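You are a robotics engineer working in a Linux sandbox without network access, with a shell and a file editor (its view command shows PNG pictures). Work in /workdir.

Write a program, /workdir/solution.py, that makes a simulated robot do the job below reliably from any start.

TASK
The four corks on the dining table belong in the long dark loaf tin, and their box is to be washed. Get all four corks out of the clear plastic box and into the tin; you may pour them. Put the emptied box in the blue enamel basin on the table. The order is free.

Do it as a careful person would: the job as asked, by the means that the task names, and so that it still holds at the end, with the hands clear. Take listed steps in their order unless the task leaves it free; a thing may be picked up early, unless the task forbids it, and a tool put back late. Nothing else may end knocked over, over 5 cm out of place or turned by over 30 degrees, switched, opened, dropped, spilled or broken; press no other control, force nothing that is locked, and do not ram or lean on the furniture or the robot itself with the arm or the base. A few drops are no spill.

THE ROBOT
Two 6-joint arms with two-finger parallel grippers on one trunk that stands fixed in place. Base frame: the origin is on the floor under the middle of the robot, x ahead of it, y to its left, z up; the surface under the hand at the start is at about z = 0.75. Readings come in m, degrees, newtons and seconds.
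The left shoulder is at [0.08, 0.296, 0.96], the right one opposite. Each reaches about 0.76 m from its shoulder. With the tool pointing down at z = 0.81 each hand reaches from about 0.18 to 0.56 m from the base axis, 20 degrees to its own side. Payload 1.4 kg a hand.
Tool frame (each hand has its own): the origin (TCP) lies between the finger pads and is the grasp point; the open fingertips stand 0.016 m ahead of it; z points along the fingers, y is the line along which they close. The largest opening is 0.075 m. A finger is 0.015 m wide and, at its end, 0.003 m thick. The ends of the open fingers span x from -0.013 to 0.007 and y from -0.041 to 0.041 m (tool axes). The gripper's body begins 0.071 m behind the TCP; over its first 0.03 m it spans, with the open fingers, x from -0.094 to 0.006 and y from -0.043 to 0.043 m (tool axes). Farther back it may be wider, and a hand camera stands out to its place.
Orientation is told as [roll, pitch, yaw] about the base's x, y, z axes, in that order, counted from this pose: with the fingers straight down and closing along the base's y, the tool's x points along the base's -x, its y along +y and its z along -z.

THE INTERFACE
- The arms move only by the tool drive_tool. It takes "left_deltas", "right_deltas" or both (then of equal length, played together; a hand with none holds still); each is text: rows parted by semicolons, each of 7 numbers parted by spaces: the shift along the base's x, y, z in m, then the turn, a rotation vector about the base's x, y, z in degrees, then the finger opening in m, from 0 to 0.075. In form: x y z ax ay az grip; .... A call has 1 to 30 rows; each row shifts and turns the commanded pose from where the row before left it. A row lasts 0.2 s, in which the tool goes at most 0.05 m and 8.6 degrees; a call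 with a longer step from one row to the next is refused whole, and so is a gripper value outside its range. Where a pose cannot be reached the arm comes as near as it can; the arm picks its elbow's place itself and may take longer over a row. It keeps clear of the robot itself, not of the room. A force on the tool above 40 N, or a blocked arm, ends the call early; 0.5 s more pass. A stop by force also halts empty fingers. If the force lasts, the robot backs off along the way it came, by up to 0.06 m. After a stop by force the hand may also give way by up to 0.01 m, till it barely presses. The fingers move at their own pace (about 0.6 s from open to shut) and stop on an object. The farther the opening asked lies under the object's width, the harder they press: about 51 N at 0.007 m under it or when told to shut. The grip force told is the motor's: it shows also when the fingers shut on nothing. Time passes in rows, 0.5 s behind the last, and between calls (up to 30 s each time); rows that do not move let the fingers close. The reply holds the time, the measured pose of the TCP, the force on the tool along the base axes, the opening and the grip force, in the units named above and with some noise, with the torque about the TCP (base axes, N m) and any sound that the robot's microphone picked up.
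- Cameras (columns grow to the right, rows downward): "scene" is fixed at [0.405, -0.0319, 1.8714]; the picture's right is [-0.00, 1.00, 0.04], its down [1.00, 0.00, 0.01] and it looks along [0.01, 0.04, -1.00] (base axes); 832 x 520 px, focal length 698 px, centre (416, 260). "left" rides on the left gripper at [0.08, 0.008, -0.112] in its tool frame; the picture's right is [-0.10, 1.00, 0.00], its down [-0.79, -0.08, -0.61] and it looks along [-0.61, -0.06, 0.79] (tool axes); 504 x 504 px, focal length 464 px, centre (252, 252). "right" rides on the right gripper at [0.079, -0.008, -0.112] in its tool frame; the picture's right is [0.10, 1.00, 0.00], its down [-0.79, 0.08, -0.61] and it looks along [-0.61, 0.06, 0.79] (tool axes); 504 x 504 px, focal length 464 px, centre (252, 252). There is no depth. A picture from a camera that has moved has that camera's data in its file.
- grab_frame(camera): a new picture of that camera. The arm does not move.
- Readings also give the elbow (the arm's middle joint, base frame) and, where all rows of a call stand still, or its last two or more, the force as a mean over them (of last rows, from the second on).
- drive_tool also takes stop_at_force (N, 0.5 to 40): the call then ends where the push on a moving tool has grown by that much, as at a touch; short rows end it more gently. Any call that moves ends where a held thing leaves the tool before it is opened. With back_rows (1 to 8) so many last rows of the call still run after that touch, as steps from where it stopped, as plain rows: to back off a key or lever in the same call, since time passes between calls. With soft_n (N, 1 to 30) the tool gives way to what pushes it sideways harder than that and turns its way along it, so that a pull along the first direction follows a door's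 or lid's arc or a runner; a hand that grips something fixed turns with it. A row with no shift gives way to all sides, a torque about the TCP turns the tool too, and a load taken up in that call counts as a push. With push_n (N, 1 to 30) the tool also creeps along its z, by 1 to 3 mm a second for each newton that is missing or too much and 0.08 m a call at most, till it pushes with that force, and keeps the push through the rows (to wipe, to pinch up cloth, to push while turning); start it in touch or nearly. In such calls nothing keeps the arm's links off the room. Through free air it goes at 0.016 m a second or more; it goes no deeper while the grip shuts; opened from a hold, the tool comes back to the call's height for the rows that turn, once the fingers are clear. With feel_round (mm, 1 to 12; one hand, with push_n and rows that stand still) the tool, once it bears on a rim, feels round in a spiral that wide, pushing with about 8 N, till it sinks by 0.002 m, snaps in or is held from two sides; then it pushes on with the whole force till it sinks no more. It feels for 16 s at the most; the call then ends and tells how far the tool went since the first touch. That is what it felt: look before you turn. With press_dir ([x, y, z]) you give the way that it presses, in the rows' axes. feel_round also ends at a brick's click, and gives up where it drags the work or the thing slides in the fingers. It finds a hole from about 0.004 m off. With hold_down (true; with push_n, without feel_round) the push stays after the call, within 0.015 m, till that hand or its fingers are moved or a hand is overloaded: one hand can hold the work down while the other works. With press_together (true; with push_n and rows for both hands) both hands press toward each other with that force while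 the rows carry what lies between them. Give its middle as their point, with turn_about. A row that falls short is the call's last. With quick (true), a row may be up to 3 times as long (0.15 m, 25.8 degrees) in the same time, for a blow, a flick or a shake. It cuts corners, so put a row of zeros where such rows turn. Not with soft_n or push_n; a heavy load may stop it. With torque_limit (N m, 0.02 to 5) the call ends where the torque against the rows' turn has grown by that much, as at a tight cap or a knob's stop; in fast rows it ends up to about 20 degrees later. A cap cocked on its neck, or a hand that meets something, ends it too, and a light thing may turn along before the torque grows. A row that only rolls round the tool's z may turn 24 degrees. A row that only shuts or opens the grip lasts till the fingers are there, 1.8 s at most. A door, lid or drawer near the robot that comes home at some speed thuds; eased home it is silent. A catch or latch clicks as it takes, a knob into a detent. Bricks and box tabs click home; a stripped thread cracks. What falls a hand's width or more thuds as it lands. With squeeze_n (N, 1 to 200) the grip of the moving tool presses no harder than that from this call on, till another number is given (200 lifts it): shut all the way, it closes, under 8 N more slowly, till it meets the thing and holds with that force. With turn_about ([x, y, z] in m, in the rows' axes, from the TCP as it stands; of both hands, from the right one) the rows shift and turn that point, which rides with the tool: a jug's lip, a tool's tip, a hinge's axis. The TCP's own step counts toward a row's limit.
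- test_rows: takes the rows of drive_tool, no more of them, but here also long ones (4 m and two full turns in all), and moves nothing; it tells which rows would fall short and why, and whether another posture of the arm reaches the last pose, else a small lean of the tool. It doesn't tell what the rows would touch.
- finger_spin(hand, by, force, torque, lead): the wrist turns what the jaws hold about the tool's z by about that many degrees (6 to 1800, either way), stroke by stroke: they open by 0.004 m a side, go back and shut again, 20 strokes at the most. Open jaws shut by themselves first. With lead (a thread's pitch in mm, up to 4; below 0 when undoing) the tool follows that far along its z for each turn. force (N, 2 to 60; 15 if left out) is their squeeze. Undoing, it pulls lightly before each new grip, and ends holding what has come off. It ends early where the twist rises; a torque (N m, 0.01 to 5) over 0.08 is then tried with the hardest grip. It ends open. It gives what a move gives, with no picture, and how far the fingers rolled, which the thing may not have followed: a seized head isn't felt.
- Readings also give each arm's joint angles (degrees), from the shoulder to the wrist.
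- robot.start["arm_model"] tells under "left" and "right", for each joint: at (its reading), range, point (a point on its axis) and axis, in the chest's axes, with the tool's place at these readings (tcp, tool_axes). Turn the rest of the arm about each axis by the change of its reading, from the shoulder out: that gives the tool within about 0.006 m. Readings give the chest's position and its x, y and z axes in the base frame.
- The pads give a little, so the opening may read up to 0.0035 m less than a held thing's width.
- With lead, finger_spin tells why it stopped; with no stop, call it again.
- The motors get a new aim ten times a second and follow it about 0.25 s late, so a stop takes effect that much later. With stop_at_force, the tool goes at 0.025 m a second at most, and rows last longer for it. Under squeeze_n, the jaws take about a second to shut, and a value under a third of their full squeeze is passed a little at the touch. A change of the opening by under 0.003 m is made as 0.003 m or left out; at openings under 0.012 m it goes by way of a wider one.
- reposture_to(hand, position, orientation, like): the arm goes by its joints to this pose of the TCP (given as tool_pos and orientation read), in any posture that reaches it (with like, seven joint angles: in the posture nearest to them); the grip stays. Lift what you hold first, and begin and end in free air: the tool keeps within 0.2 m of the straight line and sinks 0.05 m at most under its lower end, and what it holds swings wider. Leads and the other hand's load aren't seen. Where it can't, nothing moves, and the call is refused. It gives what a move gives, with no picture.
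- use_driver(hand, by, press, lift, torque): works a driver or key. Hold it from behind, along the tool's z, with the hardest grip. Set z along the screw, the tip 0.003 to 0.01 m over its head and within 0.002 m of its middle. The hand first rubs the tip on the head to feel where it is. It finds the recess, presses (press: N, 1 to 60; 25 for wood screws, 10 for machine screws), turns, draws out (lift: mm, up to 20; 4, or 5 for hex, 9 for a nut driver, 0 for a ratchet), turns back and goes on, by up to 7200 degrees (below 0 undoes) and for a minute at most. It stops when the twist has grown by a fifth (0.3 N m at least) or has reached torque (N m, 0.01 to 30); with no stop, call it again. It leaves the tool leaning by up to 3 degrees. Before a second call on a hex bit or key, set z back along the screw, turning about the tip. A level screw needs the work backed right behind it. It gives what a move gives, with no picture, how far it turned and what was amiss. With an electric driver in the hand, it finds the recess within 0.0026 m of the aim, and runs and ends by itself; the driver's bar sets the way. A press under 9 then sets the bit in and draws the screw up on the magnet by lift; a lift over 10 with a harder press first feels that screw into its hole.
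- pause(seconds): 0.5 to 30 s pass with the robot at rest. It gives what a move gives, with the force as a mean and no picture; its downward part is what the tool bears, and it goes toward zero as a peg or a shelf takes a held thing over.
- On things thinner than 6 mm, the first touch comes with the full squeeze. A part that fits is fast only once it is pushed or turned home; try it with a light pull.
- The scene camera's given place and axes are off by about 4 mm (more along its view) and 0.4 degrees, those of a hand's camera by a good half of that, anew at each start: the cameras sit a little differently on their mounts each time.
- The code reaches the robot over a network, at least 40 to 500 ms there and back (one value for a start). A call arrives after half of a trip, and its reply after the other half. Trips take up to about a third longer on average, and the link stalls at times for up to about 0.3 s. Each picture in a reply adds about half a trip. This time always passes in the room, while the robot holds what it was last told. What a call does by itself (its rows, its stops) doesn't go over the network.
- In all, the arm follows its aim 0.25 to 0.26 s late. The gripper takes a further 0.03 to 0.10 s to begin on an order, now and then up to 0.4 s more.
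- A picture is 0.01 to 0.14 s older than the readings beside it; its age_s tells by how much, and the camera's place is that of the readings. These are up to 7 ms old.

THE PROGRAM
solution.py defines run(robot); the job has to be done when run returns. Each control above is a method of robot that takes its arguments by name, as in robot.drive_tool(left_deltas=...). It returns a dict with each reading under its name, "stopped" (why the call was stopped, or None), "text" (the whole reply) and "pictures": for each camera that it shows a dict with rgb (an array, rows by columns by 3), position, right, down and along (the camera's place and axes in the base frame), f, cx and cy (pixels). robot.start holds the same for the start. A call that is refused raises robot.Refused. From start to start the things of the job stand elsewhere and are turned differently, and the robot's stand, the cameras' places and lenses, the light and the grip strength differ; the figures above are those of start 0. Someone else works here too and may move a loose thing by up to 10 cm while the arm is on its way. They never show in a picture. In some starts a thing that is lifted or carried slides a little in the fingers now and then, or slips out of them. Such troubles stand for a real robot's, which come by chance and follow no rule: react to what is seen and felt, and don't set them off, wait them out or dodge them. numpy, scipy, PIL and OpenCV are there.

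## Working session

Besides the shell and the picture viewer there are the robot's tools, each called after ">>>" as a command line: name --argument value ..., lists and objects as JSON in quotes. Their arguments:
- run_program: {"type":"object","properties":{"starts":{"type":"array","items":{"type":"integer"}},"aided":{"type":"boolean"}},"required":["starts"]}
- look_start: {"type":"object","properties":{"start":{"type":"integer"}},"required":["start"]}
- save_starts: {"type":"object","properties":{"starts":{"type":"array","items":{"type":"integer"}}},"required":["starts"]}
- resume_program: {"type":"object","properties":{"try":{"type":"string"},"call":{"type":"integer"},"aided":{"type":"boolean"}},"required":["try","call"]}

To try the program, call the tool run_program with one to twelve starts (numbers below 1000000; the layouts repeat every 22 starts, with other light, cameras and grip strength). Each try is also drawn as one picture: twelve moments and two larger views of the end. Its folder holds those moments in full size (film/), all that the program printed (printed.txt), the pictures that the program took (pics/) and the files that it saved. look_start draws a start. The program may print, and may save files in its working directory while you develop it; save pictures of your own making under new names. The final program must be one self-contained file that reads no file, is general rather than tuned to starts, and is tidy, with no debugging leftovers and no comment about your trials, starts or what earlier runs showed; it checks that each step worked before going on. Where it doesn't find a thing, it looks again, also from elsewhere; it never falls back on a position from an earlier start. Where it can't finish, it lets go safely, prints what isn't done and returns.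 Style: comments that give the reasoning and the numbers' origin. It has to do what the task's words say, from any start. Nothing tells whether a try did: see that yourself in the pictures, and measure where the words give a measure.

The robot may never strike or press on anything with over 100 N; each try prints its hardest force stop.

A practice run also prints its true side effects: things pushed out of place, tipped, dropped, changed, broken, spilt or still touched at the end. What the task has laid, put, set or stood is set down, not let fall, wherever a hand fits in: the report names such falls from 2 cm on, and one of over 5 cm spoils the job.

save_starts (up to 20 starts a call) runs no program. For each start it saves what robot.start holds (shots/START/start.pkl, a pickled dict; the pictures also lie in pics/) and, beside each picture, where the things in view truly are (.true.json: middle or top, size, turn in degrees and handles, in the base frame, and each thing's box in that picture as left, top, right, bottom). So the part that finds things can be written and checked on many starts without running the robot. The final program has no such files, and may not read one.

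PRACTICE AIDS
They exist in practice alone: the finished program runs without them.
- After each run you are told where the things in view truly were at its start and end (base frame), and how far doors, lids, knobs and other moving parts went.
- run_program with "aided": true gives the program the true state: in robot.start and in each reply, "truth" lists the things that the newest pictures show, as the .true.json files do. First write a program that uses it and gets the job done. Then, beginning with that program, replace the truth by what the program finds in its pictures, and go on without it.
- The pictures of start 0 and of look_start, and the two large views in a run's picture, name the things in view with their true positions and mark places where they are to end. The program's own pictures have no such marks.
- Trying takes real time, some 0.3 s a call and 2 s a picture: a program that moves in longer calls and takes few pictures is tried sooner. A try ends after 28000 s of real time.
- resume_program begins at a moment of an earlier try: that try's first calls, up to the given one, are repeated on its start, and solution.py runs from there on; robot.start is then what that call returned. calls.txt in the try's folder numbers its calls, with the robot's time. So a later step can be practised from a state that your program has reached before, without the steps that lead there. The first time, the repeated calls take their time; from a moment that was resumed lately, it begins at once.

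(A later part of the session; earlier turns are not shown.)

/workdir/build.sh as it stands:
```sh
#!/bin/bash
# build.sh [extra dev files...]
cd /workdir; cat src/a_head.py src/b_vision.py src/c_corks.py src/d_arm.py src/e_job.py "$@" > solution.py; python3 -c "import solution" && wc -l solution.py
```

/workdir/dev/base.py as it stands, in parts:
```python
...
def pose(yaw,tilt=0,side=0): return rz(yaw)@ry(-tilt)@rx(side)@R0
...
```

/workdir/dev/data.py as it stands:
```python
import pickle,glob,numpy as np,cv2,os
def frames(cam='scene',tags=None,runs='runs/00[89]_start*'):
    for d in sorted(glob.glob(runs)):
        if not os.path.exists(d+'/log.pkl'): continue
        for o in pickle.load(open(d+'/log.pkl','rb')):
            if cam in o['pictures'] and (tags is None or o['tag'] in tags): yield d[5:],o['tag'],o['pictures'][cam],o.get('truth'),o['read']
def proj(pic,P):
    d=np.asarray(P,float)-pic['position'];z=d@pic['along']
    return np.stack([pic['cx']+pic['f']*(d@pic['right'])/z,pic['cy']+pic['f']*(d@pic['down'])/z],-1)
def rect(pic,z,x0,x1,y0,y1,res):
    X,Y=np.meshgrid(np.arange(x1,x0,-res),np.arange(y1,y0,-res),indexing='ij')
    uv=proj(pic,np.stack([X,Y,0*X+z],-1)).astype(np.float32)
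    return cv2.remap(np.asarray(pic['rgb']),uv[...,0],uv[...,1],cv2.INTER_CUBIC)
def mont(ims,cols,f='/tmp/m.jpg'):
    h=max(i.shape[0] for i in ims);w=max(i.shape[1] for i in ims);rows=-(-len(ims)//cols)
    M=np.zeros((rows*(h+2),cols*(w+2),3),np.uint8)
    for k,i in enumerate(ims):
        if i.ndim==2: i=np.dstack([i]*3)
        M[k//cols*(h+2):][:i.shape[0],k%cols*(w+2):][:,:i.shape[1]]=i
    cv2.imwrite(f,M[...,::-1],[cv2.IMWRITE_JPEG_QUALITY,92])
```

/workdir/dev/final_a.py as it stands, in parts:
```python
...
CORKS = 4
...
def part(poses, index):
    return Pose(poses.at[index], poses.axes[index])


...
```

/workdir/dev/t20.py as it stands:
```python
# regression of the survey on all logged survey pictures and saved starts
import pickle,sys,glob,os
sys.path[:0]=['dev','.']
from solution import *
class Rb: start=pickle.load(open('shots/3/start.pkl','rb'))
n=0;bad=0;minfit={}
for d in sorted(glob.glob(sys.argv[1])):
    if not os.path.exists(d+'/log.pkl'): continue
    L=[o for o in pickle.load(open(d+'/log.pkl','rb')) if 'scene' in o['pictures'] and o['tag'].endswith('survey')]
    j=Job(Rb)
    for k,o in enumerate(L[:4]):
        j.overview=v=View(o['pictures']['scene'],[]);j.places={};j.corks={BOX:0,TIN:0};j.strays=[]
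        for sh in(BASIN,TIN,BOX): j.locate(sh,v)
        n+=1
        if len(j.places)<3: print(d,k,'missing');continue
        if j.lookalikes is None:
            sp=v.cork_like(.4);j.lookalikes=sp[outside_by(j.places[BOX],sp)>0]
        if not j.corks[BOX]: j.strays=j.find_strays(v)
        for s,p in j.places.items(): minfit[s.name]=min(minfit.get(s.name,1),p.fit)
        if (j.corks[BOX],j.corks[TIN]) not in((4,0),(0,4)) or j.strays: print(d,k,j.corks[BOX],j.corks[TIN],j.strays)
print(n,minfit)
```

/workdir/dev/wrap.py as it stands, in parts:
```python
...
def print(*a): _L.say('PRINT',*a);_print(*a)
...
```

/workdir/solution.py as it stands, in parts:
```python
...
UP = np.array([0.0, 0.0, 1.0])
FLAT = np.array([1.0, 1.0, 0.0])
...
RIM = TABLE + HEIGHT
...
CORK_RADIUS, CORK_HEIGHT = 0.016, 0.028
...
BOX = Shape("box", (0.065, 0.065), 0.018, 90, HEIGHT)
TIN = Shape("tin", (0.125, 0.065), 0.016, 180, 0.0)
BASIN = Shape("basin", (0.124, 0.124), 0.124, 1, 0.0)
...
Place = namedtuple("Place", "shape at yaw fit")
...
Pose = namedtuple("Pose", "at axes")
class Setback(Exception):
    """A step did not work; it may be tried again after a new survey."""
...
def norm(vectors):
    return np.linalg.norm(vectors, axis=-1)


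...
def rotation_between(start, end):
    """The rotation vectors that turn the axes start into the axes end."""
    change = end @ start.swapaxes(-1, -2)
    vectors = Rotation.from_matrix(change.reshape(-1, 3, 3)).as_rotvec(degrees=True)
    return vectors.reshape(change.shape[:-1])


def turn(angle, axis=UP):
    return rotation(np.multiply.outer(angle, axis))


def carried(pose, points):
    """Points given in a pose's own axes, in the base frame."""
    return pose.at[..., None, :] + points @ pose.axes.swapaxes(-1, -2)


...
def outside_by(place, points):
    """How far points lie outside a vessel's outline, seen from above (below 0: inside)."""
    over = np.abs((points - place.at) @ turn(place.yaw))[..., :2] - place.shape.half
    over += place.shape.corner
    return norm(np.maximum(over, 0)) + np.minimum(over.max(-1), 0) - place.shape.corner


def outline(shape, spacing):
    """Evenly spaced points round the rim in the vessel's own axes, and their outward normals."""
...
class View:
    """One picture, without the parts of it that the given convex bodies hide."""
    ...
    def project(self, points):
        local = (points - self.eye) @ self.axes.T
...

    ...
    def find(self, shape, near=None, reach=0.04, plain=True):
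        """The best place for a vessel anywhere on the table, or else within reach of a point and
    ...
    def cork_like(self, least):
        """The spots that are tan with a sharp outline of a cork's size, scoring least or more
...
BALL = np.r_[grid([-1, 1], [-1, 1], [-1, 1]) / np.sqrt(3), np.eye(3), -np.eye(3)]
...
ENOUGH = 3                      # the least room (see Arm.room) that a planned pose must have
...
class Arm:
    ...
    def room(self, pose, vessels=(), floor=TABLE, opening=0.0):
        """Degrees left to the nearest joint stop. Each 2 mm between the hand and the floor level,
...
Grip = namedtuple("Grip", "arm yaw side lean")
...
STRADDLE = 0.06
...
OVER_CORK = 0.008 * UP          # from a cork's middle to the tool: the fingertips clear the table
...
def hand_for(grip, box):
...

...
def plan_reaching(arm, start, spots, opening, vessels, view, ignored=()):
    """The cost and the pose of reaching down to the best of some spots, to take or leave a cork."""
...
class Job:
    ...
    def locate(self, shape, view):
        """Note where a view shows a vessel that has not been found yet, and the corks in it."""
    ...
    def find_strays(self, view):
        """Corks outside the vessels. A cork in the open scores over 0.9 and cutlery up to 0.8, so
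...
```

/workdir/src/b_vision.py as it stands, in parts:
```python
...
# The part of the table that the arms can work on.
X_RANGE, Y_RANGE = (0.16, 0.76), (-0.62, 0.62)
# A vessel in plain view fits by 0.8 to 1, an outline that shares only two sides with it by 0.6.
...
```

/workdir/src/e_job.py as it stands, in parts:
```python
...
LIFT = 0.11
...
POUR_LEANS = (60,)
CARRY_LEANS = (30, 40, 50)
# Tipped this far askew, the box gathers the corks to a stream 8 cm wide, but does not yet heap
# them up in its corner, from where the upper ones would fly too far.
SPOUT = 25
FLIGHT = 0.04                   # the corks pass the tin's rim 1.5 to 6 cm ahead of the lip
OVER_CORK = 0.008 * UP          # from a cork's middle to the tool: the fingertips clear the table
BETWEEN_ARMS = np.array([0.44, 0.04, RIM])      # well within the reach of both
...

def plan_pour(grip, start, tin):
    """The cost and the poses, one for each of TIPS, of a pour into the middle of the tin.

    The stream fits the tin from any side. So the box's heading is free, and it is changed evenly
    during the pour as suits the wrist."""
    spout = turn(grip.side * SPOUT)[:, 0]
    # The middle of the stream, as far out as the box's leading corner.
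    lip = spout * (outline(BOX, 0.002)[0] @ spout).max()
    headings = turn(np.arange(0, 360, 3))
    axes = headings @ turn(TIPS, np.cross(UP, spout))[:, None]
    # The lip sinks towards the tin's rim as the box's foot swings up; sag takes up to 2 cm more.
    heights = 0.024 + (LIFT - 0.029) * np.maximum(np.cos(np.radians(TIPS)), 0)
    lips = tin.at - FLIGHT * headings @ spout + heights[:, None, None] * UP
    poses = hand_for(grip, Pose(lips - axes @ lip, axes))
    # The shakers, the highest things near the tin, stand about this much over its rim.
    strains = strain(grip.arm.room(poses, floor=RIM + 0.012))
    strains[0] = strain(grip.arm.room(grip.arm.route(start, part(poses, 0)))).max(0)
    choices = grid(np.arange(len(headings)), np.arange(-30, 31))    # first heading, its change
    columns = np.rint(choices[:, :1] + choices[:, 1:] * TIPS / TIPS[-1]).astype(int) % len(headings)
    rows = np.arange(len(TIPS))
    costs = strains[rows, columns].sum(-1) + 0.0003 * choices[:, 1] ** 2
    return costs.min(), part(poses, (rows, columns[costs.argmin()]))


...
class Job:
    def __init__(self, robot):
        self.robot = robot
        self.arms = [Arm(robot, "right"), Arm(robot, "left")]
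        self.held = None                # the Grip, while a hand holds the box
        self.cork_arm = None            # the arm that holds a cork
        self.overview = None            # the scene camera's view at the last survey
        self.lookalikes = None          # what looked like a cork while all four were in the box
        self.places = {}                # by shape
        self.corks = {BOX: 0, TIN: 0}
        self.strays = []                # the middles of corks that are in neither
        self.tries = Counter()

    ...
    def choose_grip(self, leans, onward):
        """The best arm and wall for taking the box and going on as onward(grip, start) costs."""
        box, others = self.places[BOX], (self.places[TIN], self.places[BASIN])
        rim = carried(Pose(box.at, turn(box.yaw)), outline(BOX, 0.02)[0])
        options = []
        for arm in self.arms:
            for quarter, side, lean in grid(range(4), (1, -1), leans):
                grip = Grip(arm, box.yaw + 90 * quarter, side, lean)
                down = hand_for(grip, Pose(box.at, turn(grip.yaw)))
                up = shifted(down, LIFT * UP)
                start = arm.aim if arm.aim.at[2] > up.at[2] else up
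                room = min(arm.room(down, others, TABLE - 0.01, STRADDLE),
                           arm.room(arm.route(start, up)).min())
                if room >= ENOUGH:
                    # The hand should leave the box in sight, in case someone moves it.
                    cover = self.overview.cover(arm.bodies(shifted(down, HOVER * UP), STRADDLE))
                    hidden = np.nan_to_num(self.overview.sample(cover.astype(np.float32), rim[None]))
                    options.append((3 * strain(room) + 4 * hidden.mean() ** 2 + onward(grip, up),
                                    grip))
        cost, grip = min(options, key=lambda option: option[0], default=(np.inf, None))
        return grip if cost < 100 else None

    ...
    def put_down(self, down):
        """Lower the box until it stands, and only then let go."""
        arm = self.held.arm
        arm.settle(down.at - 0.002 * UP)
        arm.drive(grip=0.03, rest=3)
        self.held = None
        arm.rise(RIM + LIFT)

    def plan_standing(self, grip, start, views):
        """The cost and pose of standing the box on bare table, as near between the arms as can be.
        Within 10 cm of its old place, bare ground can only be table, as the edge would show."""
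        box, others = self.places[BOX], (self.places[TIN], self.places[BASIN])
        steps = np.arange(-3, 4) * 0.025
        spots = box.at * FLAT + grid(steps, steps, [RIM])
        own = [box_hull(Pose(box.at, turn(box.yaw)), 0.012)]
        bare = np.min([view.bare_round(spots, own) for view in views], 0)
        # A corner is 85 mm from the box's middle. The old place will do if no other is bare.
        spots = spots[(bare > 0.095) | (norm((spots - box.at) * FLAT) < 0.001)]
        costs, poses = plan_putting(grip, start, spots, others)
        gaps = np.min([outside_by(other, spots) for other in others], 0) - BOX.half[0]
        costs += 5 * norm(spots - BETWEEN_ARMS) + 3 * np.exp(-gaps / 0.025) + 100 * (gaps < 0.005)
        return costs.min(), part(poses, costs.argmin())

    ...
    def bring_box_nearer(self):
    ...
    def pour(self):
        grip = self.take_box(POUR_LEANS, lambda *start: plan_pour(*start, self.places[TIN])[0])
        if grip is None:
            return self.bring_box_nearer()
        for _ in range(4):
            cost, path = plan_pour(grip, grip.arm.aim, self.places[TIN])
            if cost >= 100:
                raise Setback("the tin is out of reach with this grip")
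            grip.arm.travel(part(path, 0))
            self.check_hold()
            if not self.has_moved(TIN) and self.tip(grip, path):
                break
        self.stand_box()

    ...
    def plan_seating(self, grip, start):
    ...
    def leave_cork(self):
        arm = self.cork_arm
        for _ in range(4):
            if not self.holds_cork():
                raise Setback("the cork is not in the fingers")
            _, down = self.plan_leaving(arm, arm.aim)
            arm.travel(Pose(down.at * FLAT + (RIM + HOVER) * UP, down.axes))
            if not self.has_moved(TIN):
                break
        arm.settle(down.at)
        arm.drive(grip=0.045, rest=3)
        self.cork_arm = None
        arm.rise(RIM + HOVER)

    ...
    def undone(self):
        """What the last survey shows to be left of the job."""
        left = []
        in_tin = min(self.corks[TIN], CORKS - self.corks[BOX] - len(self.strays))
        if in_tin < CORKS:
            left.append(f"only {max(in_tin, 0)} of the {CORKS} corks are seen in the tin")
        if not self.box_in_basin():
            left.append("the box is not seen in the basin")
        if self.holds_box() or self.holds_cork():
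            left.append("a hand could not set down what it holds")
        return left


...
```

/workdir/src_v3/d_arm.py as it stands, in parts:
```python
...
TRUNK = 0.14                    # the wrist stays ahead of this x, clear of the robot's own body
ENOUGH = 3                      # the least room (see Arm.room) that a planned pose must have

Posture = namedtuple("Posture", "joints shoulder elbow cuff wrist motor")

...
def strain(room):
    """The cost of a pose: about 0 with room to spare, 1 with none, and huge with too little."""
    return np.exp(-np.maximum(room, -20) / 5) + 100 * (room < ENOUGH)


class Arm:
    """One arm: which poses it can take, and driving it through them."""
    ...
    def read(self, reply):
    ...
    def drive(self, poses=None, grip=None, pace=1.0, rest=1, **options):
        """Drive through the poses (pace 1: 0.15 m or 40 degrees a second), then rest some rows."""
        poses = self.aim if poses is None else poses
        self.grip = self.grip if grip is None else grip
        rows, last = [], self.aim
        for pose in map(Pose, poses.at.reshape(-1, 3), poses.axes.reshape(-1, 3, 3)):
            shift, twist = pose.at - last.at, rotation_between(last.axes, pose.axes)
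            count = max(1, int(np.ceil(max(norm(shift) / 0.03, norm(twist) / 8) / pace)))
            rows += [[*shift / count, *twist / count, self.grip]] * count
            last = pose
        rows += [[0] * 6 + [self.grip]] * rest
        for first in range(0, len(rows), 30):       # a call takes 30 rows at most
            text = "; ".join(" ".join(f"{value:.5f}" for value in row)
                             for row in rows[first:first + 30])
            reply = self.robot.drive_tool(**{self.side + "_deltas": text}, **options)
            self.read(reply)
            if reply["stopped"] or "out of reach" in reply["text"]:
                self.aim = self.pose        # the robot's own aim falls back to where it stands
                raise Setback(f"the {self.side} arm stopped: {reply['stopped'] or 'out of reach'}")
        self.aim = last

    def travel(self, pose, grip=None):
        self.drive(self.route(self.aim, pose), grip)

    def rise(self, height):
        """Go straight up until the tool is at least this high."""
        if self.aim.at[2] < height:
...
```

```bash
cd /workdir && python3 - <<'EOF'
def sub(path, old, new):
    s = open(path).read()
    assert s.count(old) == 1, (path, old, s.count(old))
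    open(path, "w").write(s.replace(old, new))
sub("src/d_arm.py", '''                self.aim = self.pose        # the robot's own aim falls back to where it stands
                raise Setback(f"the {self.side} arm stopped: {reply['stopped'] or 'out of reach'}")
        self.aim = last
''', '''                self.aim = self.pose        # the robot's own aim falls back to where it stands
                # An aim that settle has pushed on may lie just past a joint's stop; no harm.
                if (reply["stopped"] or norm(last.at - self.pose.at) > 0.04
                        or norm(rotation_between(last.axes, self.pose.axes)) > 8):
                    raise Setback(f"the {self.side} arm stopped: "
                                  f"{reply['stopped'] or 'out of reach'}")
                return
        self.aim = last
''')
sub("src/e_job.py", '''        arm.drive(grip=0.03, rest=3)
        self.held = None
        arm.rise(RIM + LIFT)
''', '''        self.held = None
        arm.drive(grip=0.03, rest=3)
        arm.rise(RIM + LIFT)
''')
sub("src/e_job.py", '''        arm.drive(grip=0.045, rest=3)
        self.cork_arm = None
''', '''        self.cork_arm = None
        arm.drive(grip=0.045, rest=3)
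''')
EOF
./build.sh
python3 dev/ev.py 'runs/0[01]*' 2>&1 | grep "MOVED\|LOST" | cut -c1-140 | head -40
cat > dev/t22.py <<'EOF'
# feasibility under shoves
import pickle,sys,glob,json
sys.path[:0]=['dev','.']
from solution import *
part_=int(sys.argv[1])
for s in range(part_,22,2):
    class Rb: start=pickle.load(open(f'shots/{s}/start.pkl','rb'))
    T=json.load(open(glob.glob(f'shots/{s}/pics/*scene.true.json')[0]));T=T if isinstance(T,list) else T.get('things',T)
    j=Job(Rb)
    for a in j.arms: a.aim=a.pose=a.rest
    j.overview=View(Rb.start['pictures']['scene'],[])
    g=lambda n:[t for t in T if t['name']==n]
    if not(g('food box') and g('loaf tin') and g('enamel basin')): print(s,'hidden');continue
    base={sh:Place(sh,np.array(g(n)[0]['centre'])*FLAT+RIM*UP,g(n)[0].get('yaw',0),1) for sh,n in((BOX,'food box'),(TIN,'loaf tin'),(BASIN,'enamel basin'))}
    out=[]
    for sh in(BOX,TIN,BASIN):
        r=''
        for ang in range(0,360,45):
            j.places=dict(base);p=j.places[sh]=base[sh]._replace(at=base[sh].at+0.1*turn(float(ang))[:,0],yaw=base[sh].yaw+(ang*7%40-20))
            rim=carried(Pose(p.at,turn(p.yaw)),outline(sh,0.01)[0])
            if min(outside_by(o,rim).min() for k,o in base.items() if k is not sh)<0.005: r+='-';continue
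            if sh is BASIN:
                j.places[BOX]=base[BOX]._replace(at=np.array([0.45,0.03,RIM]))
                r+='.' if j.choose_grip(CARRY_LEANS,lambda *s: j.plan_seating(*s)[0]) else 'X'
            else:
                r+='.' if j.choose_grip(POUR_LEANS,lambda *s: plan_pour(*s,j.places[TIN])[0]) else 'X'
        out.append(r)
    print(s,out,(base[BOX].at*1000).round()[:2],(base[TIN].at*1000).round()[:2],flush=True)
EOF
(python3 dev/t22.py 0 > /tmp/a0.txt 2>&1 & python3 dev/t22.py 1 > /tmp/a1.txt 2>&1; wait); cat /tmp/a0.txt /tmp/a1.txt
```

```text
994 solution.py
0 ['..--..-X', 'XX-.....', '.....--.'] [470.  90.] [ 476. -185.]
2 ['..--.--.', '.--.....', '.....--.'] [470.  40.] [ 383. -192.]
4 ['..--....', 'X.......', '.....--.'] [520. -10.] [ 460. -306.]
6 ['..--..-.', '..-.....', '.....--.'] [420.  40.] [ 424. -242.]
8 ['..--....', '........', '.....--.'] [470. -10.] [ 409. -361.]
10 ['..--.--.', '.--.....', '.....--.'] [470.  90.] [ 363. -153.]
12 ['..--.-..', '...X.X..', '.....--.'] [420.  90.] [ 316. -163.]
14 ['..--....', '........', '.....--.'] [520.  40.] [ 426. -284.]
16 ['..--..-.', '..-.....', '.....--.'] [470. -10.] [ 431. -301.]
18 ['..--.---', 'X---....', '.....--.'] [470.  90.] [ 437. -102.]
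20 ['..--.---', '.--.....', '.....--.'] [470.  40.] [ 399. -183.]
1 ['..--....', '........', '.....--.'] [520. -10.] [ 444. -312.]
3 ['..--....', '........', '.....--.'] [470.  40.] [ 432. -296.]
5 ['..--.--.', '.--.....', '.....--.'] [470.  40.] [ 362. -200.]
7 ['..--....', 'X.......', '.....--.'] [520.  90.] [ 460. -287.]
9 ['..--..--', '.---....', '.....--.'] [420.  40.] [ 413. -200.]
11 ['X.--.---', '.---....', '.....--.'] [420.  40.] [ 442. -180.]
13 ['..--.---', '.--.....', '.....--.'] [470.  90.] [ 393. -139.]
15 ['..--....', '........', '.....--.'] [420.  90.] [ 382. -221.]
17 ['..--.---', '.---....', '.....--.'] [420.  40.] [ 399. -194.]
19 ['..--....', 'X.......', '.....--.'] [470. -10.] [ 480. -324.]
21 ['..--....', '........', '.....--.'] [520.  40.] [ 452. -246.]
```

```bash
cd /workdir && for r in 008 009 010 014 016 017 020; do python3 dev/ev.py "runs/${r}_*" 2>&1 | grep "MOVED\|LOST" | cut -c1-140 | head -8; done
```

```text
009_start102 MOVED food box 72.7 hover [-62.  31.   0.]
009_start102 MOVED food box 76.2 hover [-19.  10.   0.]
009_start109 MOVED food box 63.9 hover [69. 10.  0.]
009_start1200 MOVED food box 75.8 grip [ -1. -12.   0.]
017_start48213 MOVED food box 92.4 box_to_basin/take_box [ 66. -21.   0.]
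017_start48213 MOVED food box 94.1 box_to_basin/take_box/rise [12. -4.  0.]
```

```bash
cd /workdir && cat > dev/t23.py <<'EOF'
# map of tin positions for which a pour is feasible
import pickle,sys,glob,json
sys.path[:0]=['dev','.']
from solution import *
class Rb: start=pickle.load(open('shots/4/start.pkl','rb'))
j=Job(Rb);arm=j.arms[0]
def feas(tin,lean,side):
    g=Grip(arm,0,side,lean)
    # start: any pose that is surely fine
    best=1e9
    for yaw in (0,45,90):
        st=hand_for(g._replace(yaw=yaw),Pose(np.array([0.45,0.0,RIM+LIFT]),turn(float(yaw))))
        if arm.room(st)<ENOUGH: continue
        best=min(best,plan_pour(g,st,tin)[0])
    return best
xs=np.arange(0.22,0.66,0.03)
print('     ',' '.join('%4.0f'%(x*100) for x in xs))
for y in (-0.05,-0.15,-0.25,-0.35,-0.45):
    print('%5.2f'%y,' '.join(''.join('abcd'[k] if min(feas(Place(TIN,np.array([x,y,RIM]),0,1),l,s) for s in(1,-1))<100 else '.' for k,l in enumerate((40,50,60,70))) for x in xs),flush=True)
EOF
time python3 dev/t23.py
```

```text
        22   25   28   31   34   37   40   43   46   49   52   55   58   61   64
-0.05 .... ...d ..cd ..cd ..cd ..cd ..cd ..cd ..cd ..cd .... .... .... .... ....
-0.15 .... ..cd ..cd ..cd ..cd ..cd ..cd ..cd ..cd ..cd ..cd .... .... .... ....
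-0.25 .... .... ..c. ..cd ..cd ..cd ..cd ..cd ..cd ..cd ..cd ..cd .... .... ....
-0.35 .... .... ..c. ..cd ..cd ..cd ..cd ..cd ..cd ..cd ..cd ..cd .... .... ....
-0.45 .... ..cd ..cd ..cd ..cd ..cd ..cd ..cd ..cd ..cd ..cd .... .... .... ....
real	0m16.054s
user	0m13.045s
sys	0m3.145s
```

```bash
cd /workdir && cat >> dev/t23.py <<'EOF'
import solution
for sp in (65,115):
  solution.SPOUT=sp;print(sp)
  for y in (-0.05,-0.15,-0.25,-0.35,-0.45):
    print('%5.2f'%y,' '.join(''.join('abcd'[k] if min(feas(Place(TIN,np.array([x,y,RIM]),0,1),l,s) for s in(1,-1))<100 else '.' for k,l in enumerate((40,50,60,70))) for x in xs),flush=True)
EOF
time python3 dev/t23.py | tail -12
```

```text
65
-0.05 .... .... ...d ...d ...d ...d ...d ...d ...d ...d ...d ...d ...d ...d ....
-0.15 .... .... ...d ...d ...d ...d ...d ...d ...d ...d ...d ...d ...d ...d ...d
-0.25 .... .... .... ...d ...d ...d ...d ...d ...d ...d ...d ...d ...d ...d ...d
-0.35 .... .... .... ...d ...d ...d ...d ...d ...d ...d ...d ...d ...d ...d ...d
-0.45 .... .... ...d ...d ...d ...d ...d ...d ...d ...d ...d ...d ...d ...d ...d
115
-0.05 .... .... .... .... .... .... .... .... .... .... .... .... .... .... ....
-0.15 .... .... .... .... .... .... .... .... .... .... .... .... .... .... ....
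-0.25 .... .... .... .... .... .... .... .... .... .... .... .... .... .... ....
-0.35 .... .... .... .... .... .... .... .... .... .... .... .... .... .... ....
-0.45 .... .... .... .... .... .... .... .... .... .... .... .... .... .... ....
real	0m45.714s
user	0m36.394s
sys	0m9.455s
```

```bash
cd /workdir && python3 - <<'EOF'
import re
s=open('dev/t23.py').read()
s=s[:s.index("for y in (-0.05")]+'''
import solution
for sp,last in ((65,126),(55,126),(35,126),(65,120),(25,120)):
  solution.SPOUT=sp;solution.TIPS=np.linspace(0,last,17);print(sp,last)
  for y in (-0.1,-0.3):
    print('%5.2f'%y,' '.join(''.join('abcd'[k] if min(feas(Place(TIN,np.array([x,y,RIM]),0,1),l,s) for s in(1,-1))<100 else '.' for k,l in enumerate((57,60,63,66))) for x in xs),flush=True)
'''
exec(s)
EOF
```

```text
        22   25   28   31   34   37   40   43   46   49   52   55   58   61   64
65 126
-0.10 .... .... .... ...d ...d ...d ...d ...d ...d ...d ...d ...d ...d .... ....
-0.30 .... .... .... ...d ...d ...d ...d ...d ...d ...d ...d ...d ...d ...d ....
55 126
-0.10 .... .... abcd abcd abcd abcd abcd abcd abcd abcd abcd abcd .bcd ..cd ....
-0.30 .... a... abcd abcd abcd abcd abcd abcd abcd abcd abcd abcd abcd .bcd ..cd
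35 126
-0.10 .... ..cd abcd abcd abcd abcd abcd abcd abcd abcd abcd .bcd .... .... ....
-0.30 .... a... abcd abcd abcd abcd abcd abcd abcd abcd abcd abcd abcd .... ....
65 120
-0.10 .... .... abcd abcd abcd abcd abcd .bcd abcd abcd abcd abcd abcd .bcd ..cd
-0.30 .... .... a... abcd abcd abcd abcd abcd abcd abcd abcd abcd abcd abcd .bcd
25 120
-0.10 ...d abcd abcd abcd abcd abcd abcd abcd abcd abcd ..cd .... .... .... ....
-0.30 .... .... ab.. abcd abcd abcd abcd abcd abcd abcd abcd abcd .... .... ....
```

```bash
cd /workdir && python3 - <<'EOF'
def sub(path, old, new):
    s = open(path).read()
    assert s.count(old) == 1, (path, old, s.count(old))
    open(path, "w").write(s.replace(old, new))
sub("src/e_job.py", '''# Tipped this far askew, the box gathers the corks to a stream 8 cm wide, but does not yet heap
# them up in its corner, from where the upper ones would fly too far.
SPOUT = 25
''', '''# Tipped askew by the first angle, the box gathers the corks to a stream 8 cm wide, but does not
# yet heap them up in its corner, from where the upper ones would fly too far. The second angle
# is less tidy, but reaches a tin that stands 6 cm farther off.
SPOUTS = (25, 55)
''')
sub("src/e_job.py", '''def plan_pour(grip, start, tin):
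''', '''def plan_pour(grip, start, tin, spouts=SPOUTS):
''')
sub("src/e_job.py", '''    spout = turn(grip.side * SPOUT)[:, 0]
''', '''    spout = turn(grip.side * spouts[0])[:, 0]
''')
sub("src/e_job.py", '''    return costs.min(), part(poses, (rows, columns[costs.argmin()]))
''', '''    if costs.min() >= INFEASIBLE and spouts[1:]:
        cost, path = plan_pour(grip, start, tin, spouts[1:])
        return cost + 20, path      # dearer than any feasible pour at the first angle
    return costs.min(), part(poses, (rows, columns[costs.argmin()]))
''')
sub("src/d_arm.py", '''ENOUGH = 3                      # the least room (see Arm.room) that a planned pose must have
''', '''ENOUGH = 3                      # the least room (see Arm.room) that a planned pose must have
INFEASIBLE = 100                # the cost from which on a plan must not be carried out
''')
sub("src/d_arm.py", "+ 100 * (room < ENOUGH)", "+ INFEASIBLE * (room < ENOUGH)")
s = open("src/e_job.py").read()
s = s.replace("cost >= 100", "cost >= INFEASIBLE").replace("cost < 100", "cost < INFEASIBLE")
open("src/e_job.py", "w").write(s)
sub("src/e_job.py", '''        costs += 5 * norm(spots - BETWEEN_ARMS) + 3 * np.exp(-gaps / 0.025) + 100 * (gaps < 0.005)
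''', '''        costs += (5 * norm(spots - BETWEEN_ARMS) + 3 * np.exp(-gaps / 0.025)
                  + INFEASIBLE * (gaps < 0.005))
''')
sub("src/e_job.py", '''            left.append(f"only {max(in_tin, 0)} of the {CORKS} corks are seen in the tin")
''', '''            left.append(f"only {max(in_tin, 0)} of the {CORKS} corks can be made out in the tin")
''')
EOF
grep -n "100" src/*.py
cat > dev/x4.py <<'EOF'

# forced paths: fallback spout, and bring_box_nearer first
plan_pour.__defaults__=((55,),)
_pour=Job.pour
def pour(self):
    if self.tries[self.pour]==1 and len(self.robot.start['truth'])%2: return self.bring_box_nearer()
    return _pour(self)
Job.pour=pour
EOF
./build.sh dev/wrap.py dev/x4.py
```

```text
src/d_arm.py:15:INFEASIBLE = 100                # the cost from which on a plan must not be carried out
1056 solution.py
```

>>> run_program --starts '[63000,63001,63002,63003,63004,63005]' --aided true

```text
start 63000: the program ran to its end; ended at 139 s after 64 calls; force stops 0; side effects: none; picture: runs/023_start63000/film.png
truly, at the start (base frame, m): cork middle [0.55, 0.01, 0.768], turned 90.0 degrees; loaf tin middle [0.426, -0.284, 0.785], turned -13.0 degrees; cork middle [0.55, 0.07, 0.768], turned 90.0 degrees; cork middle [0.49, 0.01, 0.768], turned 90.0 degrees; cork middle [0.49, 0.07, 0.768], turned 90.0 degrees; food box middle [0.52, 0.04, 0.785], turned 90.0 degrees; enamel basin middle [0.54, 0.3, 0.786], turned 90.0 degrees
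truly, at the end (base frame, m): cork middle [0.4, -0.252, 0.768], turned 104.0 degrees; loaf tin middle [0.426, -0.284, 0.785], turned -13.0 degrees; cork middle [0.463, -0.292, 0.768], turned 56.0 degrees; cork middle [0.474, -0.32, 0.768], turned -159.0 degrees; cork middle [0.505, -0.326, 0.768], turned 17.0 degrees; food box middle [0.539, 0.301, 0.809], turned 87.0 degrees; enamel basin middle [0.54, 0.3, 0.786], turned 90.0 degrees; napkin middle [0.46, -0.55, 0.752], its own corners [[0.536, -0.627, 0.751], [0.537, -0.62, 0.752], [0.531, -0.622, 0.753], [0.53, -0.623, 0.754]], 26% lying open
Done: the corks are in the tin and the box is in the basin.

start 63001: the program ran to its end; ended at 150 s after 66 calls; force stops 0; side effects: none; picture: runs/023_start63001/film.png
truly, at the start (base frame, m): cork middle [0.45, 0.06, 0.768], turned 90.0 degrees; loaf tin middle [0.382, -0.221, 0.785], turned 62.0 degrees; cork middle [0.45, 0.12, 0.768], turned 90.0 degrees; cork middle [0.39, 0.06, 0.768], turned 90.0 degrees; cork middle [0.39, 0.12, 0.768], turned 90.0 degrees; food box middle [0.42, 0.09, 0.785], turned 90.0 degrees; enamel basin middle [0.44, 0.35, 0.786], turned 90.0 degrees; pepper shaker middle [0.6, -0.16, 0.792], turned 90.0 degrees; salt shaker middle [0.6, -0.22, 0.792], turned 90.0 degrees
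truly, at the end (base frame, m): cork middle [0.426, -0.143, 0.775], turned -168.0 degrees; loaf tin middle [0.382, -0.221, 0.785], turned 62.0 degrees; cork middle [0.408, -0.172, 0.768], turned -154.0 degrees; cork middle [0.398, -0.132, 0.768], turned -72.0 degrees; cork middle [0.375, -0.176, 0.768], turned 52.0 degrees; food box middle [0.444, 0.345, 0.809], turned 72.0 degrees; enamel basin middle [0.44, 0.35, 0.786], turned 90.0 degrees; napkin middle [0.36, -0.5, 0.752], its own corners [[0.436, -0.577, 0.751], [0.437, -0.57, 0.752], [0.431, -0.572, 0.753], [0.43, -0.573, 0.754]], 26% lying open; fork middle [0.5, -0.48, 0.752], turned 90.0 degrees
Done: the corks are in the tin and the box is in the basin.

start 63002: the program ran to its end; ended at 132 s after 64 calls; force stops 0; side effects: none; picture: runs/023_start63002/film.png
truly, at the start (base frame, m): cork middle [0.5, -0.04, 0.768], turned 90.0 degrees; loaf tin middle [0.431, -0.301, 0.785], turned 105.0 degrees; cork middle [0.5, 0.02, 0.768], turned 90.0 degrees; cork middle [0.44, -0.04, 0.768], turned 90.0 degrees; cork middle [0.44, 0.02, 0.768], turned 90.0 degrees; food box middle [0.47, -0.01, 0.785], turned 90.0 degrees; enamel basin middle [0.49, 0.25, 0.786], turned 90.0 degrees; pepper shaker middle [0.65, -0.26, 0.792], turned 90.0 degrees; salt shaker middle [0.65, -0.32, 0.792], turned 90.0 degrees
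truly, at the end (base frame, m): cork middle [0.415, -0.365, 0.768], turned 19.0 degrees; loaf tin middle [0.431, -0.301, 0.785], turned 105.0 degrees; cork middle [0.441, -0.393, 0.768], turned -72.0 degrees; cork middle [0.43, -0.276, 0.768], turned 135.0 degrees; cork middle [0.481, -0.367, 0.768], turned 9.0 degrees; food box middle [0.491, 0.25, 0.809], turned 94.0 degrees; enamel basin middle [0.49, 0.25, 0.786], turned 90.0 degrees; napkin middle [0.41, -0.6, 0.752], its own corners [[0.486, -0.677, 0.751], [0.487, -0.67, 0.752], [0.482, -0.672, 0.753], [0.48, -0.673, 0.754]], 26% lying open; fork middle [0.55, -0.58, 0.752], turned 90.0 degrees
Done: the corks are in the tin and the box is in the basin.

start 63003: the program ran to its end; ended at 101 s after 48 calls; force stops 0; side effects: none; picture: runs/023_start63003/film.png
truly, at the start (base frame, m): cork middle [0.45, 0.01, 0.768], turned 90.0 degrees; loaf tin middle [0.399, -0.194, 0.785], turned -133.0 degrees; cork middle [0.45, 0.07, 0.768], turned 90.0 degrees; cork middle [0.39, 0.01, 0.768], turned 90.0 degrees; cork middle [0.39, 0.07, 0.768], turned 90.0 degrees; food box middle [0.42, 0.04, 0.785], turned 90.0 degrees; enamel basin middle [0.44, 0.3, 0.786], turned 90.0 degrees; pepper shaker middle [0.6, -0.21, 0.792], turned 90.0 degrees
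truly, at the end (base frame, m): cork middle [0.431, -0.199, 0.768], turned 25.0 degrees; loaf tin middle [0.399, -0.194, 0.785], turned -133.0 degrees; cork middle [0.479, -0.144, 0.768], turned -117.0 degrees; cork middle [0.365, -0.186, 0.768], turned 155.0 degrees; cork middle [0.351, -0.274, 0.768], turned 22.0 degrees; food box middle [0.441, 0.295, 0.809], turned 93.0 degrees; enamel basin middle [0.44, 0.3, 0.786], turned 90.0 degrees; napkin middle [0.36, -0.55, 0.752], its own corners [[0.436, -0.627, 0.751], [0.437, -0.62, 0.752], [0.432, -0.622, 0.753], [0.43, -0.623, 0.754]], 26% lying open; fork middle [0.5, -0.53, 0.752], turned 90.0 degrees
Done: the corks are in the tin and the box is in the basin.

start 63004: the program ran to its end; ended at 139 s after 66 calls; force stops 0; side effects: none; picture: runs/023_start63004/film.png
truly, at the start (base frame, m): cork middle [0.5, 0.06, 0.768], turned 90.0 degrees; loaf tin middle [0.437, -0.102, 0.785], turned 1.0 degrees; cork middle [0.5, 0.12, 0.768], turned 90.0 degrees; cork middle [0.44, 0.06, 0.768], turned 90.0 degrees; cork middle [0.44, 0.12, 0.768], turned 90.0 degrees; food box middle [0.47, 0.09, 0.785], turned 90.0 degrees; enamel basin middle [0.49, 0.35, 0.786], turned 90.0 degrees
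truly, at the end (base frame, m): cork middle [0.411, -0.073, 0.768], turned -169.0 degrees; loaf tin middle [0.437, -0.102, 0.785], turned 1.0 degrees; cork middle [0.349, -0.075, 0.768], turned -82.0 degrees; cork middle [0.457, -0.133, 0.773], turned 61.0 degrees; cork middle [0.482, -0.114, 0.768], turned 131.0 degrees; food box middle [0.485, 0.351, 0.809], turned 103.0 degrees; enamel basin middle [0.49, 0.35, 0.786], turned 90.0 degrees; napkin middle [0.41, -0.5, 0.752], its own corners [[0.486, -0.577, 0.751], [0.487, -0.57, 0.752], [0.481, -0.572, 0.753], [0.48, -0.573, 0.754]], 26% lying open; fork middle [0.55, -0.48, 0.752], turned 90.0 degrees
Done: the corks are in the tin and the box is in the basin.

start 63005: the program ran to its end; ended at 160 s after 64 calls; force stops 0; side effects: none; picture: runs/023_start63005/film.png
truly, at the start (base frame, m): cork middle [0.5, -0.04, 0.768], turned 90.0 degrees; loaf tin middle [0.48, -0.324, 0.785], turned -86.0 degrees; cork middle [0.5, 0.02, 0.768], turned 90.0 degrees; cork middle [0.44, -0.04, 0.768], turned 90.0 degrees; cork middle [0.44, 0.02, 0.768], turned 90.0 degrees; food box middle [0.47, -0.01, 0.785], turned 90.0 degrees; enamel basin middle [0.49, 0.25, 0.786], turned 90.0 degrees; pepper shaker middle [0.65, -0.26, 0.792], turned 90.0 degrees; salt shaker middle [0.65, -0.32, 0.792], turned 90.0 degrees
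truly, at the end (base frame, m): cork middle [0.486, -0.299, 0.768], turned -145.0 degrees; loaf tin middle [0.48, -0.324, 0.785], turned -86.0 degrees; cork middle [0.468, -0.412, 0.768], turned -53.0 degrees; cork middle [0.464, -0.332, 0.768], turned 67.0 degrees; cork middle [0.505, -0.41, 0.768], turned 95.0 degrees; food box middle [0.491, 0.254, 0.809], turned 108.0 degrees; enamel basin middle [0.49, 0.25, 0.786], turned 90.0 degrees; napkin middle [0.41, -0.6, 0.752], its own corners [[0.486, -0.677, 0.751], [0.487, -0.67, 0.752], [0.482, -0.672, 0.753], [0.48, -0.673, 0.754]], 26% lying open; fork middle [0.55, -0.58, 0.752], turned 90.0 degrees
Done: the corks are in the tin and the box is in the basin.
```

```bash
cd /workdir && ls -t runs | head -3 && grep -c "bring_box_nearer" runs/023_start*/log.txt; grep -h "choose_grip" runs/023_start6300[01]/log.txt; cat dev/x1.py; ./build.sh dev/wrap.py dev/x1.py
```

```text
023_start63001
023_start63005
023_start63004
runs/023_start63000/log.txt:16
runs/023_start63001/log.txt:17
runs/023_start63002/log.txt:16
runs/023_start63003/log.txt:0
runs/023_start63004/log.txt:16
runs/023_start63005/log.txt:16
      = choose_grip grip(right yaw 0 side 1 lean 50)
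      = choose_grip grip(right yaw 90 side -1 lean 60)
      = choose_grip grip(left yaw -2 side 1 lean 50)
      = choose_grip grip(right yaw 2 side 1 lean 50)
      = choose_grip grip(right yaw -18 side 1 lean 60)
      = choose_grip grip(left yaw -18 side 1 lean 50)
FLIGHT=-0.005
1049 solution.py
```

>>> run_program --starts '[200,205,211,63007,63008,63009]' --aided true

```text
start 200: the program ran to its end; ended at 191 s after 87 calls; force stops 0; side effects: none; picture: runs/024_start200/film.png
truly, at the start (base frame, m): cork middle [0.5, 0.01, 0.768], turned 90.0 degrees; loaf tin middle [0.383, -0.192, 0.785], turned -161.0 degrees; cork middle [0.5, 0.07, 0.768], turned 90.0 degrees; cork middle [0.44, 0.01, 0.768], turned 90.0 degrees; cork middle [0.44, 0.07, 0.768], turned 90.0 degrees; food box middle [0.47, 0.04, 0.785], turned 90.0 degrees; enamel basin middle [0.49, 0.3, 0.786], turned 90.0 degrees
truly, at the end (base frame, m): cork middle [0.414, -0.172, 0.768], turned -48.0 degrees; loaf tin middle [0.383, -0.195, 0.785], turned -162.0 degrees; cork middle [0.419, -0.215, 0.768], turned -51.0 degrees; cork middle [0.347, -0.229, 0.768], turned 59.0 degrees; cork middle [0.337, -0.242, 0.79], turned 55.0 degrees; food box middle [0.494, 0.286, 0.808], turned 103.0 degrees; enamel basin middle [0.49, 0.3, 0.786], turned 90.0 degrees; napkin middle [0.41, -0.55, 0.752], its own corners [[0.486, -0.627, 0.751], [0.487, -0.62, 0.752], [0.481, -0.622, 0.753], [0.48, -0.623, 0.754]], 26% lying open; fork middle [0.55, -0.53, 0.752], turned 90.0 degrees
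Done: the corks are in the tin and the box is in the basin.

start 205: the program ran to its end; ended at 159 s after 77 calls; force stops 0; side effects: none; picture: runs/024_start205/film.png
truly, at the start (base frame, m): cork middle [0.55, 0.06, 0.768], turned 90.0 degrees; loaf tin middle [0.46, -0.287, 0.785], turned 177.0 degrees; cork middle [0.55, 0.12, 0.768], turned 90.0 degrees; cork middle [0.49, 0.06, 0.768], turned 90.0 degrees; cork middle [0.49, 0.12, 0.768], turned 90.0 degrees; food box middle [0.52, 0.09, 0.785], turned 90.0 degrees; enamel basin middle [0.54, 0.35, 0.786], turned 90.0 degrees
truly, at the end (base frame, m): cork middle [0.511, -0.276, 0.768], turned -88.0 degrees; loaf tin middle [0.46, -0.287, 0.785], turned 177.0 degrees; cork middle [0.456, -0.264, 0.768], turned 139.0 degrees; cork middle [0.44, -0.292, 0.768], turned -14.0 degrees; cork middle [0.376, -0.308, 0.768], turned -75.0 degrees; food box middle [0.546, 0.34, 0.809], turned 102.0 degrees; enamel basin middle [0.539, 0.35, 0.786], turned 91.0 degrees; napkin middle [0.455, -0.503, 0.752], its own corners [[0.534, -0.577, 0.751], [0.535, -0.571, 0.752], [0.53, -0.573, 0.753], [0.526, -0.574, 0.754]], 26% lying open
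Done: the corks are in the tin and the box is in the basin.

start 211: the program ran to its end; ended at 109 s after 48 calls; force stops 0; side effects: none; picture: runs/024_start211/film.png
truly, at the start (base frame, m): cork middle [0.5, 0.06, 0.768], turned 90.0 degrees; loaf tin middle [0.393, -0.139, 0.785], turned -96.0 degrees; cork middle [0.5, 0.12, 0.768], turned 90.0 degrees; cork middle [0.44, 0.06, 0.768], turned 90.0 degrees; cork middle [0.44, 0.12, 0.768], turned 90.0 degrees; food box middle [0.47, 0.09, 0.785], turned 90.0 degrees; enamel basin middle [0.49, 0.35, 0.786], turned 90.0 degrees
truly, at the end (base frame, m): cork middle [0.374, -0.101, 0.768], turned -155.0 degrees; loaf tin middle [0.393, -0.139, 0.785], turned -96.0 degrees; cork middle [0.433, -0.078, 0.768], turned 172.0 degrees; cork middle [0.407, -0.09, 0.778], turned -101.0 degrees; cork middle [0.406, -0.05, 0.768], turned -106.0 degrees; food box middle [0.493, 0.353, 0.809], turned 58.0 degrees; enamel basin middle [0.49, 0.35, 0.786], turned 90.0 degrees; napkin middle [0.41, -0.5, 0.752], its own corners [[0.486, -0.577, 0.751], [0.487, -0.57, 0.752], [0.481, -0.572, 0.753], [0.48, -0.573, 0.754]], 26% lying open; fork middle [0.55, -0.48, 0.752], turned 90.0 degrees
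Done: the corks are in the tin and the box is in the basin.

start 63007: the program ran to its end; ended at 165 s after 67 calls; force stops 0; side effects: none; picture: runs/024_start63007/film.png
truly, at the start (base frame, m): cork middle [0.55, 0.01, 0.768], turned 90.0 degrees; loaf tin middle [0.452, -0.246, 0.785], turned 156.0 degrees; cork middle [0.55, 0.07, 0.768], turned 90.0 degrees; cork middle [0.49, 0.01, 0.768], turned 90.0 degrees; cork middle [0.49, 0.07, 0.768], turned 90.0 degrees; food box middle [0.52, 0.04, 0.785], turned 90.0 degrees; enamel basin middle [0.54, 0.3, 0.786], turned 90.0 degrees
truly, at the end (base frame, m): cork middle [0.51, -0.269, 0.768], turned -118.0 degrees; loaf tin middle [0.452, -0.246, 0.785], turned 156.0 degrees; cork middle [0.383, -0.192, 0.768], turned 5.0 degrees; cork middle [0.443, -0.276, 0.768], turned 40.0 degrees; cork middle [0.358, -0.228, 0.768], turned 160.0 degrees; food box middle [0.544, 0.297, 0.809], turned 89.0 degrees; enamel basin middle [0.54, 0.3, 0.786], turned 90.0 degrees; napkin middle [0.46, -0.55, 0.752], its own corners [[0.536, -0.627, 0.751], [0.537, -0.62, 0.752], [0.532, -0.622, 0.753], [0.53, -0.623, 0.754]], 26% lying open
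Done: the corks are in the tin and the box is in the basin.

start 63008: the program ran to its end; ended at 107 s after 46 calls; force stops 0; side effects: none; picture: runs/024_start63008/film.png
truly, at the start (base frame, m): cork middle [0.5, 0.06, 0.768], turned 90.0 degrees; loaf tin middle [0.476, -0.185, 0.785], turned 49.0 degrees; cork middle [0.5, 0.12, 0.768], turned 90.0 degrees; cork middle [0.44, 0.06, 0.768], turned 90.0 degrees; cork middle [0.44, 0.12, 0.768], turned 90.0 degrees; food box middle [0.47, 0.09, 0.785], turned 90.0 degrees; enamel basin middle [0.49, 0.35, 0.786], turned 90.0 degrees
truly, at the end (base frame, m): cork middle [0.419, -0.228, 0.768], turned -143.0 degrees; loaf tin middle [0.476, -0.185, 0.785], turned 49.0 degrees; cork middle [0.474, -0.231, 0.768], turned -98.0 degrees; cork middle [0.441, -0.251, 0.768], turned -16.0 degrees; cork middle [0.473, -0.138, 0.768], turned -57.0 degrees; food box middle [0.492, 0.347, 0.809], turned 92.0 degrees; enamel basin middle [0.49, 0.35, 0.786], turned 90.0 degrees; napkin middle [0.41, -0.5, 0.752], its own corners [[0.486, -0.577, 0.751], [0.487, -0.57, 0.752], [0.481, -0.572, 0.753], [0.48, -0.573, 0.754]], 26% lying open; fork middle [0.55, -0.48, 0.752], turned 90.0 degrees
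Done: the corks are in the tin and the box is in the basin.

start 63009: the program ran to its end; ended at 204 s after 91 calls; force stops 0; side effects: none; picture: runs/024_start63009/film.png
truly, at the start (base frame, m): cork middle [0.55, -0.04, 0.768], turned 90.0 degrees; loaf tin middle [0.444, -0.312, 0.785], turned 9.0 degrees; cork middle [0.55, 0.02, 0.768], turned 90.0 degrees; cork middle [0.49, -0.04, 0.768], turned 90.0 degrees; cork middle [0.49, 0.02, 0.768], turned 90.0 degrees; food box middle [0.52, -0.01, 0.785], turned 90.0 degrees; enamel basin middle [0.54, 0.25, 0.786], turned 90.0 degrees
truly, at the end (base frame, m): cork middle [0.359, -0.322, 0.768], turned 167.0 degrees; loaf tin middle [0.444, -0.312, 0.785], turned 9.0 degrees; cork middle [0.437, -0.341, 0.768], turned 178.0 degrees; cork middle [0.457, -0.678, 0.766], turned 19.0 degrees; cork middle [0.407, -0.287, 0.768], turned -150.0 degrees; food box middle [0.536, 0.25, 0.809], turned 90.0 degrees; enamel basin middle [0.54, 0.25, 0.786], turned 90.0 degrees; napkin middle [0.46, -0.6, 0.752], its own corners [[0.536, -0.677, 0.751], [0.537, -0.67, 0.752], [0.532, -0.672, 0.753], [0.53, -0.673, 0.754]], 26% lying open
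Not done: only 3 of the 4 corks can be made out in the tin.
```

```bash
cd /workdir && grep -c "fetch_cork" runs/024_start*/log.txt; sed -i 's/X_RANGE, Y_RANGE = (0.16, 0.76), (-0.62, 0.62)/X_RANGE, Y_RANGE = (0.16, 0.76), (-0.76, 0.76)/' src/b_vision.py && ./build.sh && cat > dev/t24.py <<'EOF'
import pickle,sys,glob,os
sys.path[:0]=['dev','.']
from solution import *
class Rb: start=pickle.load(open('shots/1/start.pkl','rb'))
L=[o for o in pickle.load(open('runs/024_start63009/log.pkl','rb')) if 'scene' in o['pictures'] and o['tag'].endswith('survey')]
j=Job(Rb)
for a in j.arms: a.aim=a.pose=a.rest
for o in L:
    j.overview=v=View(o['pictures']['scene'],[]);j.places={};j.corks={BOX:0,TIN:0};j.strays=[]
    for sh in(BASIN,TIN,BOX): j.locate(sh,v)
    if j.lookalikes is None:
        sp=v.cork_like(.4);j.lookalikes=sp[outside_by(j.places[BOX],sp)>0]
    if not j.corks[BOX]: j.strays=j.find_strays(v)
    print(j.corks[BOX],j.corks[TIN],j.strays)
for c in j.strays:
    a=j.arms[0];print(plan_reaching(a,a.aim,(c+OVER_CORK)[None],STRADDLE,j.places.values(),v,ignored=[c+1.8*CORK_RADIUS*BALL])[0])
EOF
python3 dev/t24.py; (python3 dev/t20.py 'runs/022_start*' > /tmp/a0.txt 2>&1 & python3 dev/t20.py 'runs/01[47]_start*' > /tmp/a1.txt 2>&1; wait); cat /tmp/a0.txt /tmp/a1.txt
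```

```text
runs/024_start200/log.txt:34
runs/024_start205/log.txt:16
runs/024_start211/log.txt:0
runs/024_start63007/log.txt:17
runs/024_start63008/log.txt:0
runs/024_start63009/log.txt:0
1000 solution.py
4 0 []
0 3 [array([ 0.45592, -0.6848 ,  0.764  ])]
0 3 [array([ 0.45592, -0.6848 ,  0.764  ])]
1.2906798209791435
runs/022_start52022 1 missing
36 {'basin': np.float64(0.9697006940841675), 'tin': np.float64(0.9919237494468689), 'box': np.float64(0.770711362361908)}
runs/014_start209 1 3 0 []
runs/014_start209 2 3 0 []
runs/014_start209 3 3 0 []
runs/014_start210 1 0 3 []
runs/014_start210 2 0 3 []
runs/017_start314159 1 0 5 []
runs/017_start314159 2 0 5 []
runs/017_start3571 1 2 0 []
runs/017_start3571 2 2 0 []
runs/017_start3571 3 2 0 []
runs/017_start48213 1 0 3 []
77 {'basin': np.float64(0.9144363260625901), 'tin': np.float64(0.9862656593322754), 'box': np.float64(0.896985650062561)}
```

```bash
cd /workdir && grep -v "^        T" runs/022_start52022/log.txt | grep -A22 "pic 8 " | cut -c1-120; cat > dev/t25.py <<'EOF'
import pickle,sys
sys.path[:0]=['dev','.']
from solution import *
from data import *
L=[o for o in pickle.load(open('runs/022_start52022/log.pkl','rb')) if 'scene' in o['pictures'] and o['tag'].endswith('survey')]
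ims=[]
for o in L[:2]:
    pic=o['pictures']['scene'];v=View(pic,[]);b=v.find(BOX);print(b[1:],[t['centre'] for t in o['truth'] if t['name']=='food box'])
    c=v.project(np.array([.48,.04,RIM])).astype(int);im=np.array(pic['rgb'])
    ims.append(cv2.resize(im[c[1]-70:c[1]+70,c[0]-70:c[0]+70],None,fx=3,fy=3,interpolation=cv2.INTER_CUBIC))
mont(ims,2)
EOF
python3 dev/t25.py
```

```text
      pic 8 scene survey
      = find basin(543,303,820|0 fit 0.99)
      = find tin(424,-282,820|166 fit 1.00)
      = corks_in 4
      = find box(472,2,820|-2 fit 0.61)
      = find box(532,268,844|82 fit 0.51)
 76.2 r survey/views/travel [ 376 -384 1021] F [-5.2, 0.4, -3.0] w 0.0747   
      pic 9 right survey/views
      = find basin(684,-523,820|0 fit 0.13)
      = find tin(419,-281,820|169 fit 0.69)
      = corks_in 2
      = find box(506,-421,820|2 fit 0.53)
      = find box(482,242,844|-10 fit 0.00)
 80.8 r survey/views/travel [ 377 -213 1021] F [-0.9, -1.0, 0.1] w 0.0747   
      pic 10 right survey/views
      = find basin(491,-351,820|0 fit 0.09)
      = find tin(425,-278,820|170 fit 0.75)
      = corks_in 3
      = find box(466,32,820|1 fit 0.72)
      = find box(482,242,844|-10 fit 0.00)
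      = find box(473,25,820|-0 fit 0.85)
      = corks_in 0
      = find_strays 
(array([0.521, 0.045, 0.82 ]), np.float64(90.5), np.float64(0.8804141283035278)) [[0.52, 0.04, 0.785]]
(array([0.472, 0.002, 0.82 ]), np.float64(-1.5), np.float64(0.6091215014457703)) [[0.472, 0.02, 0.785]]
```

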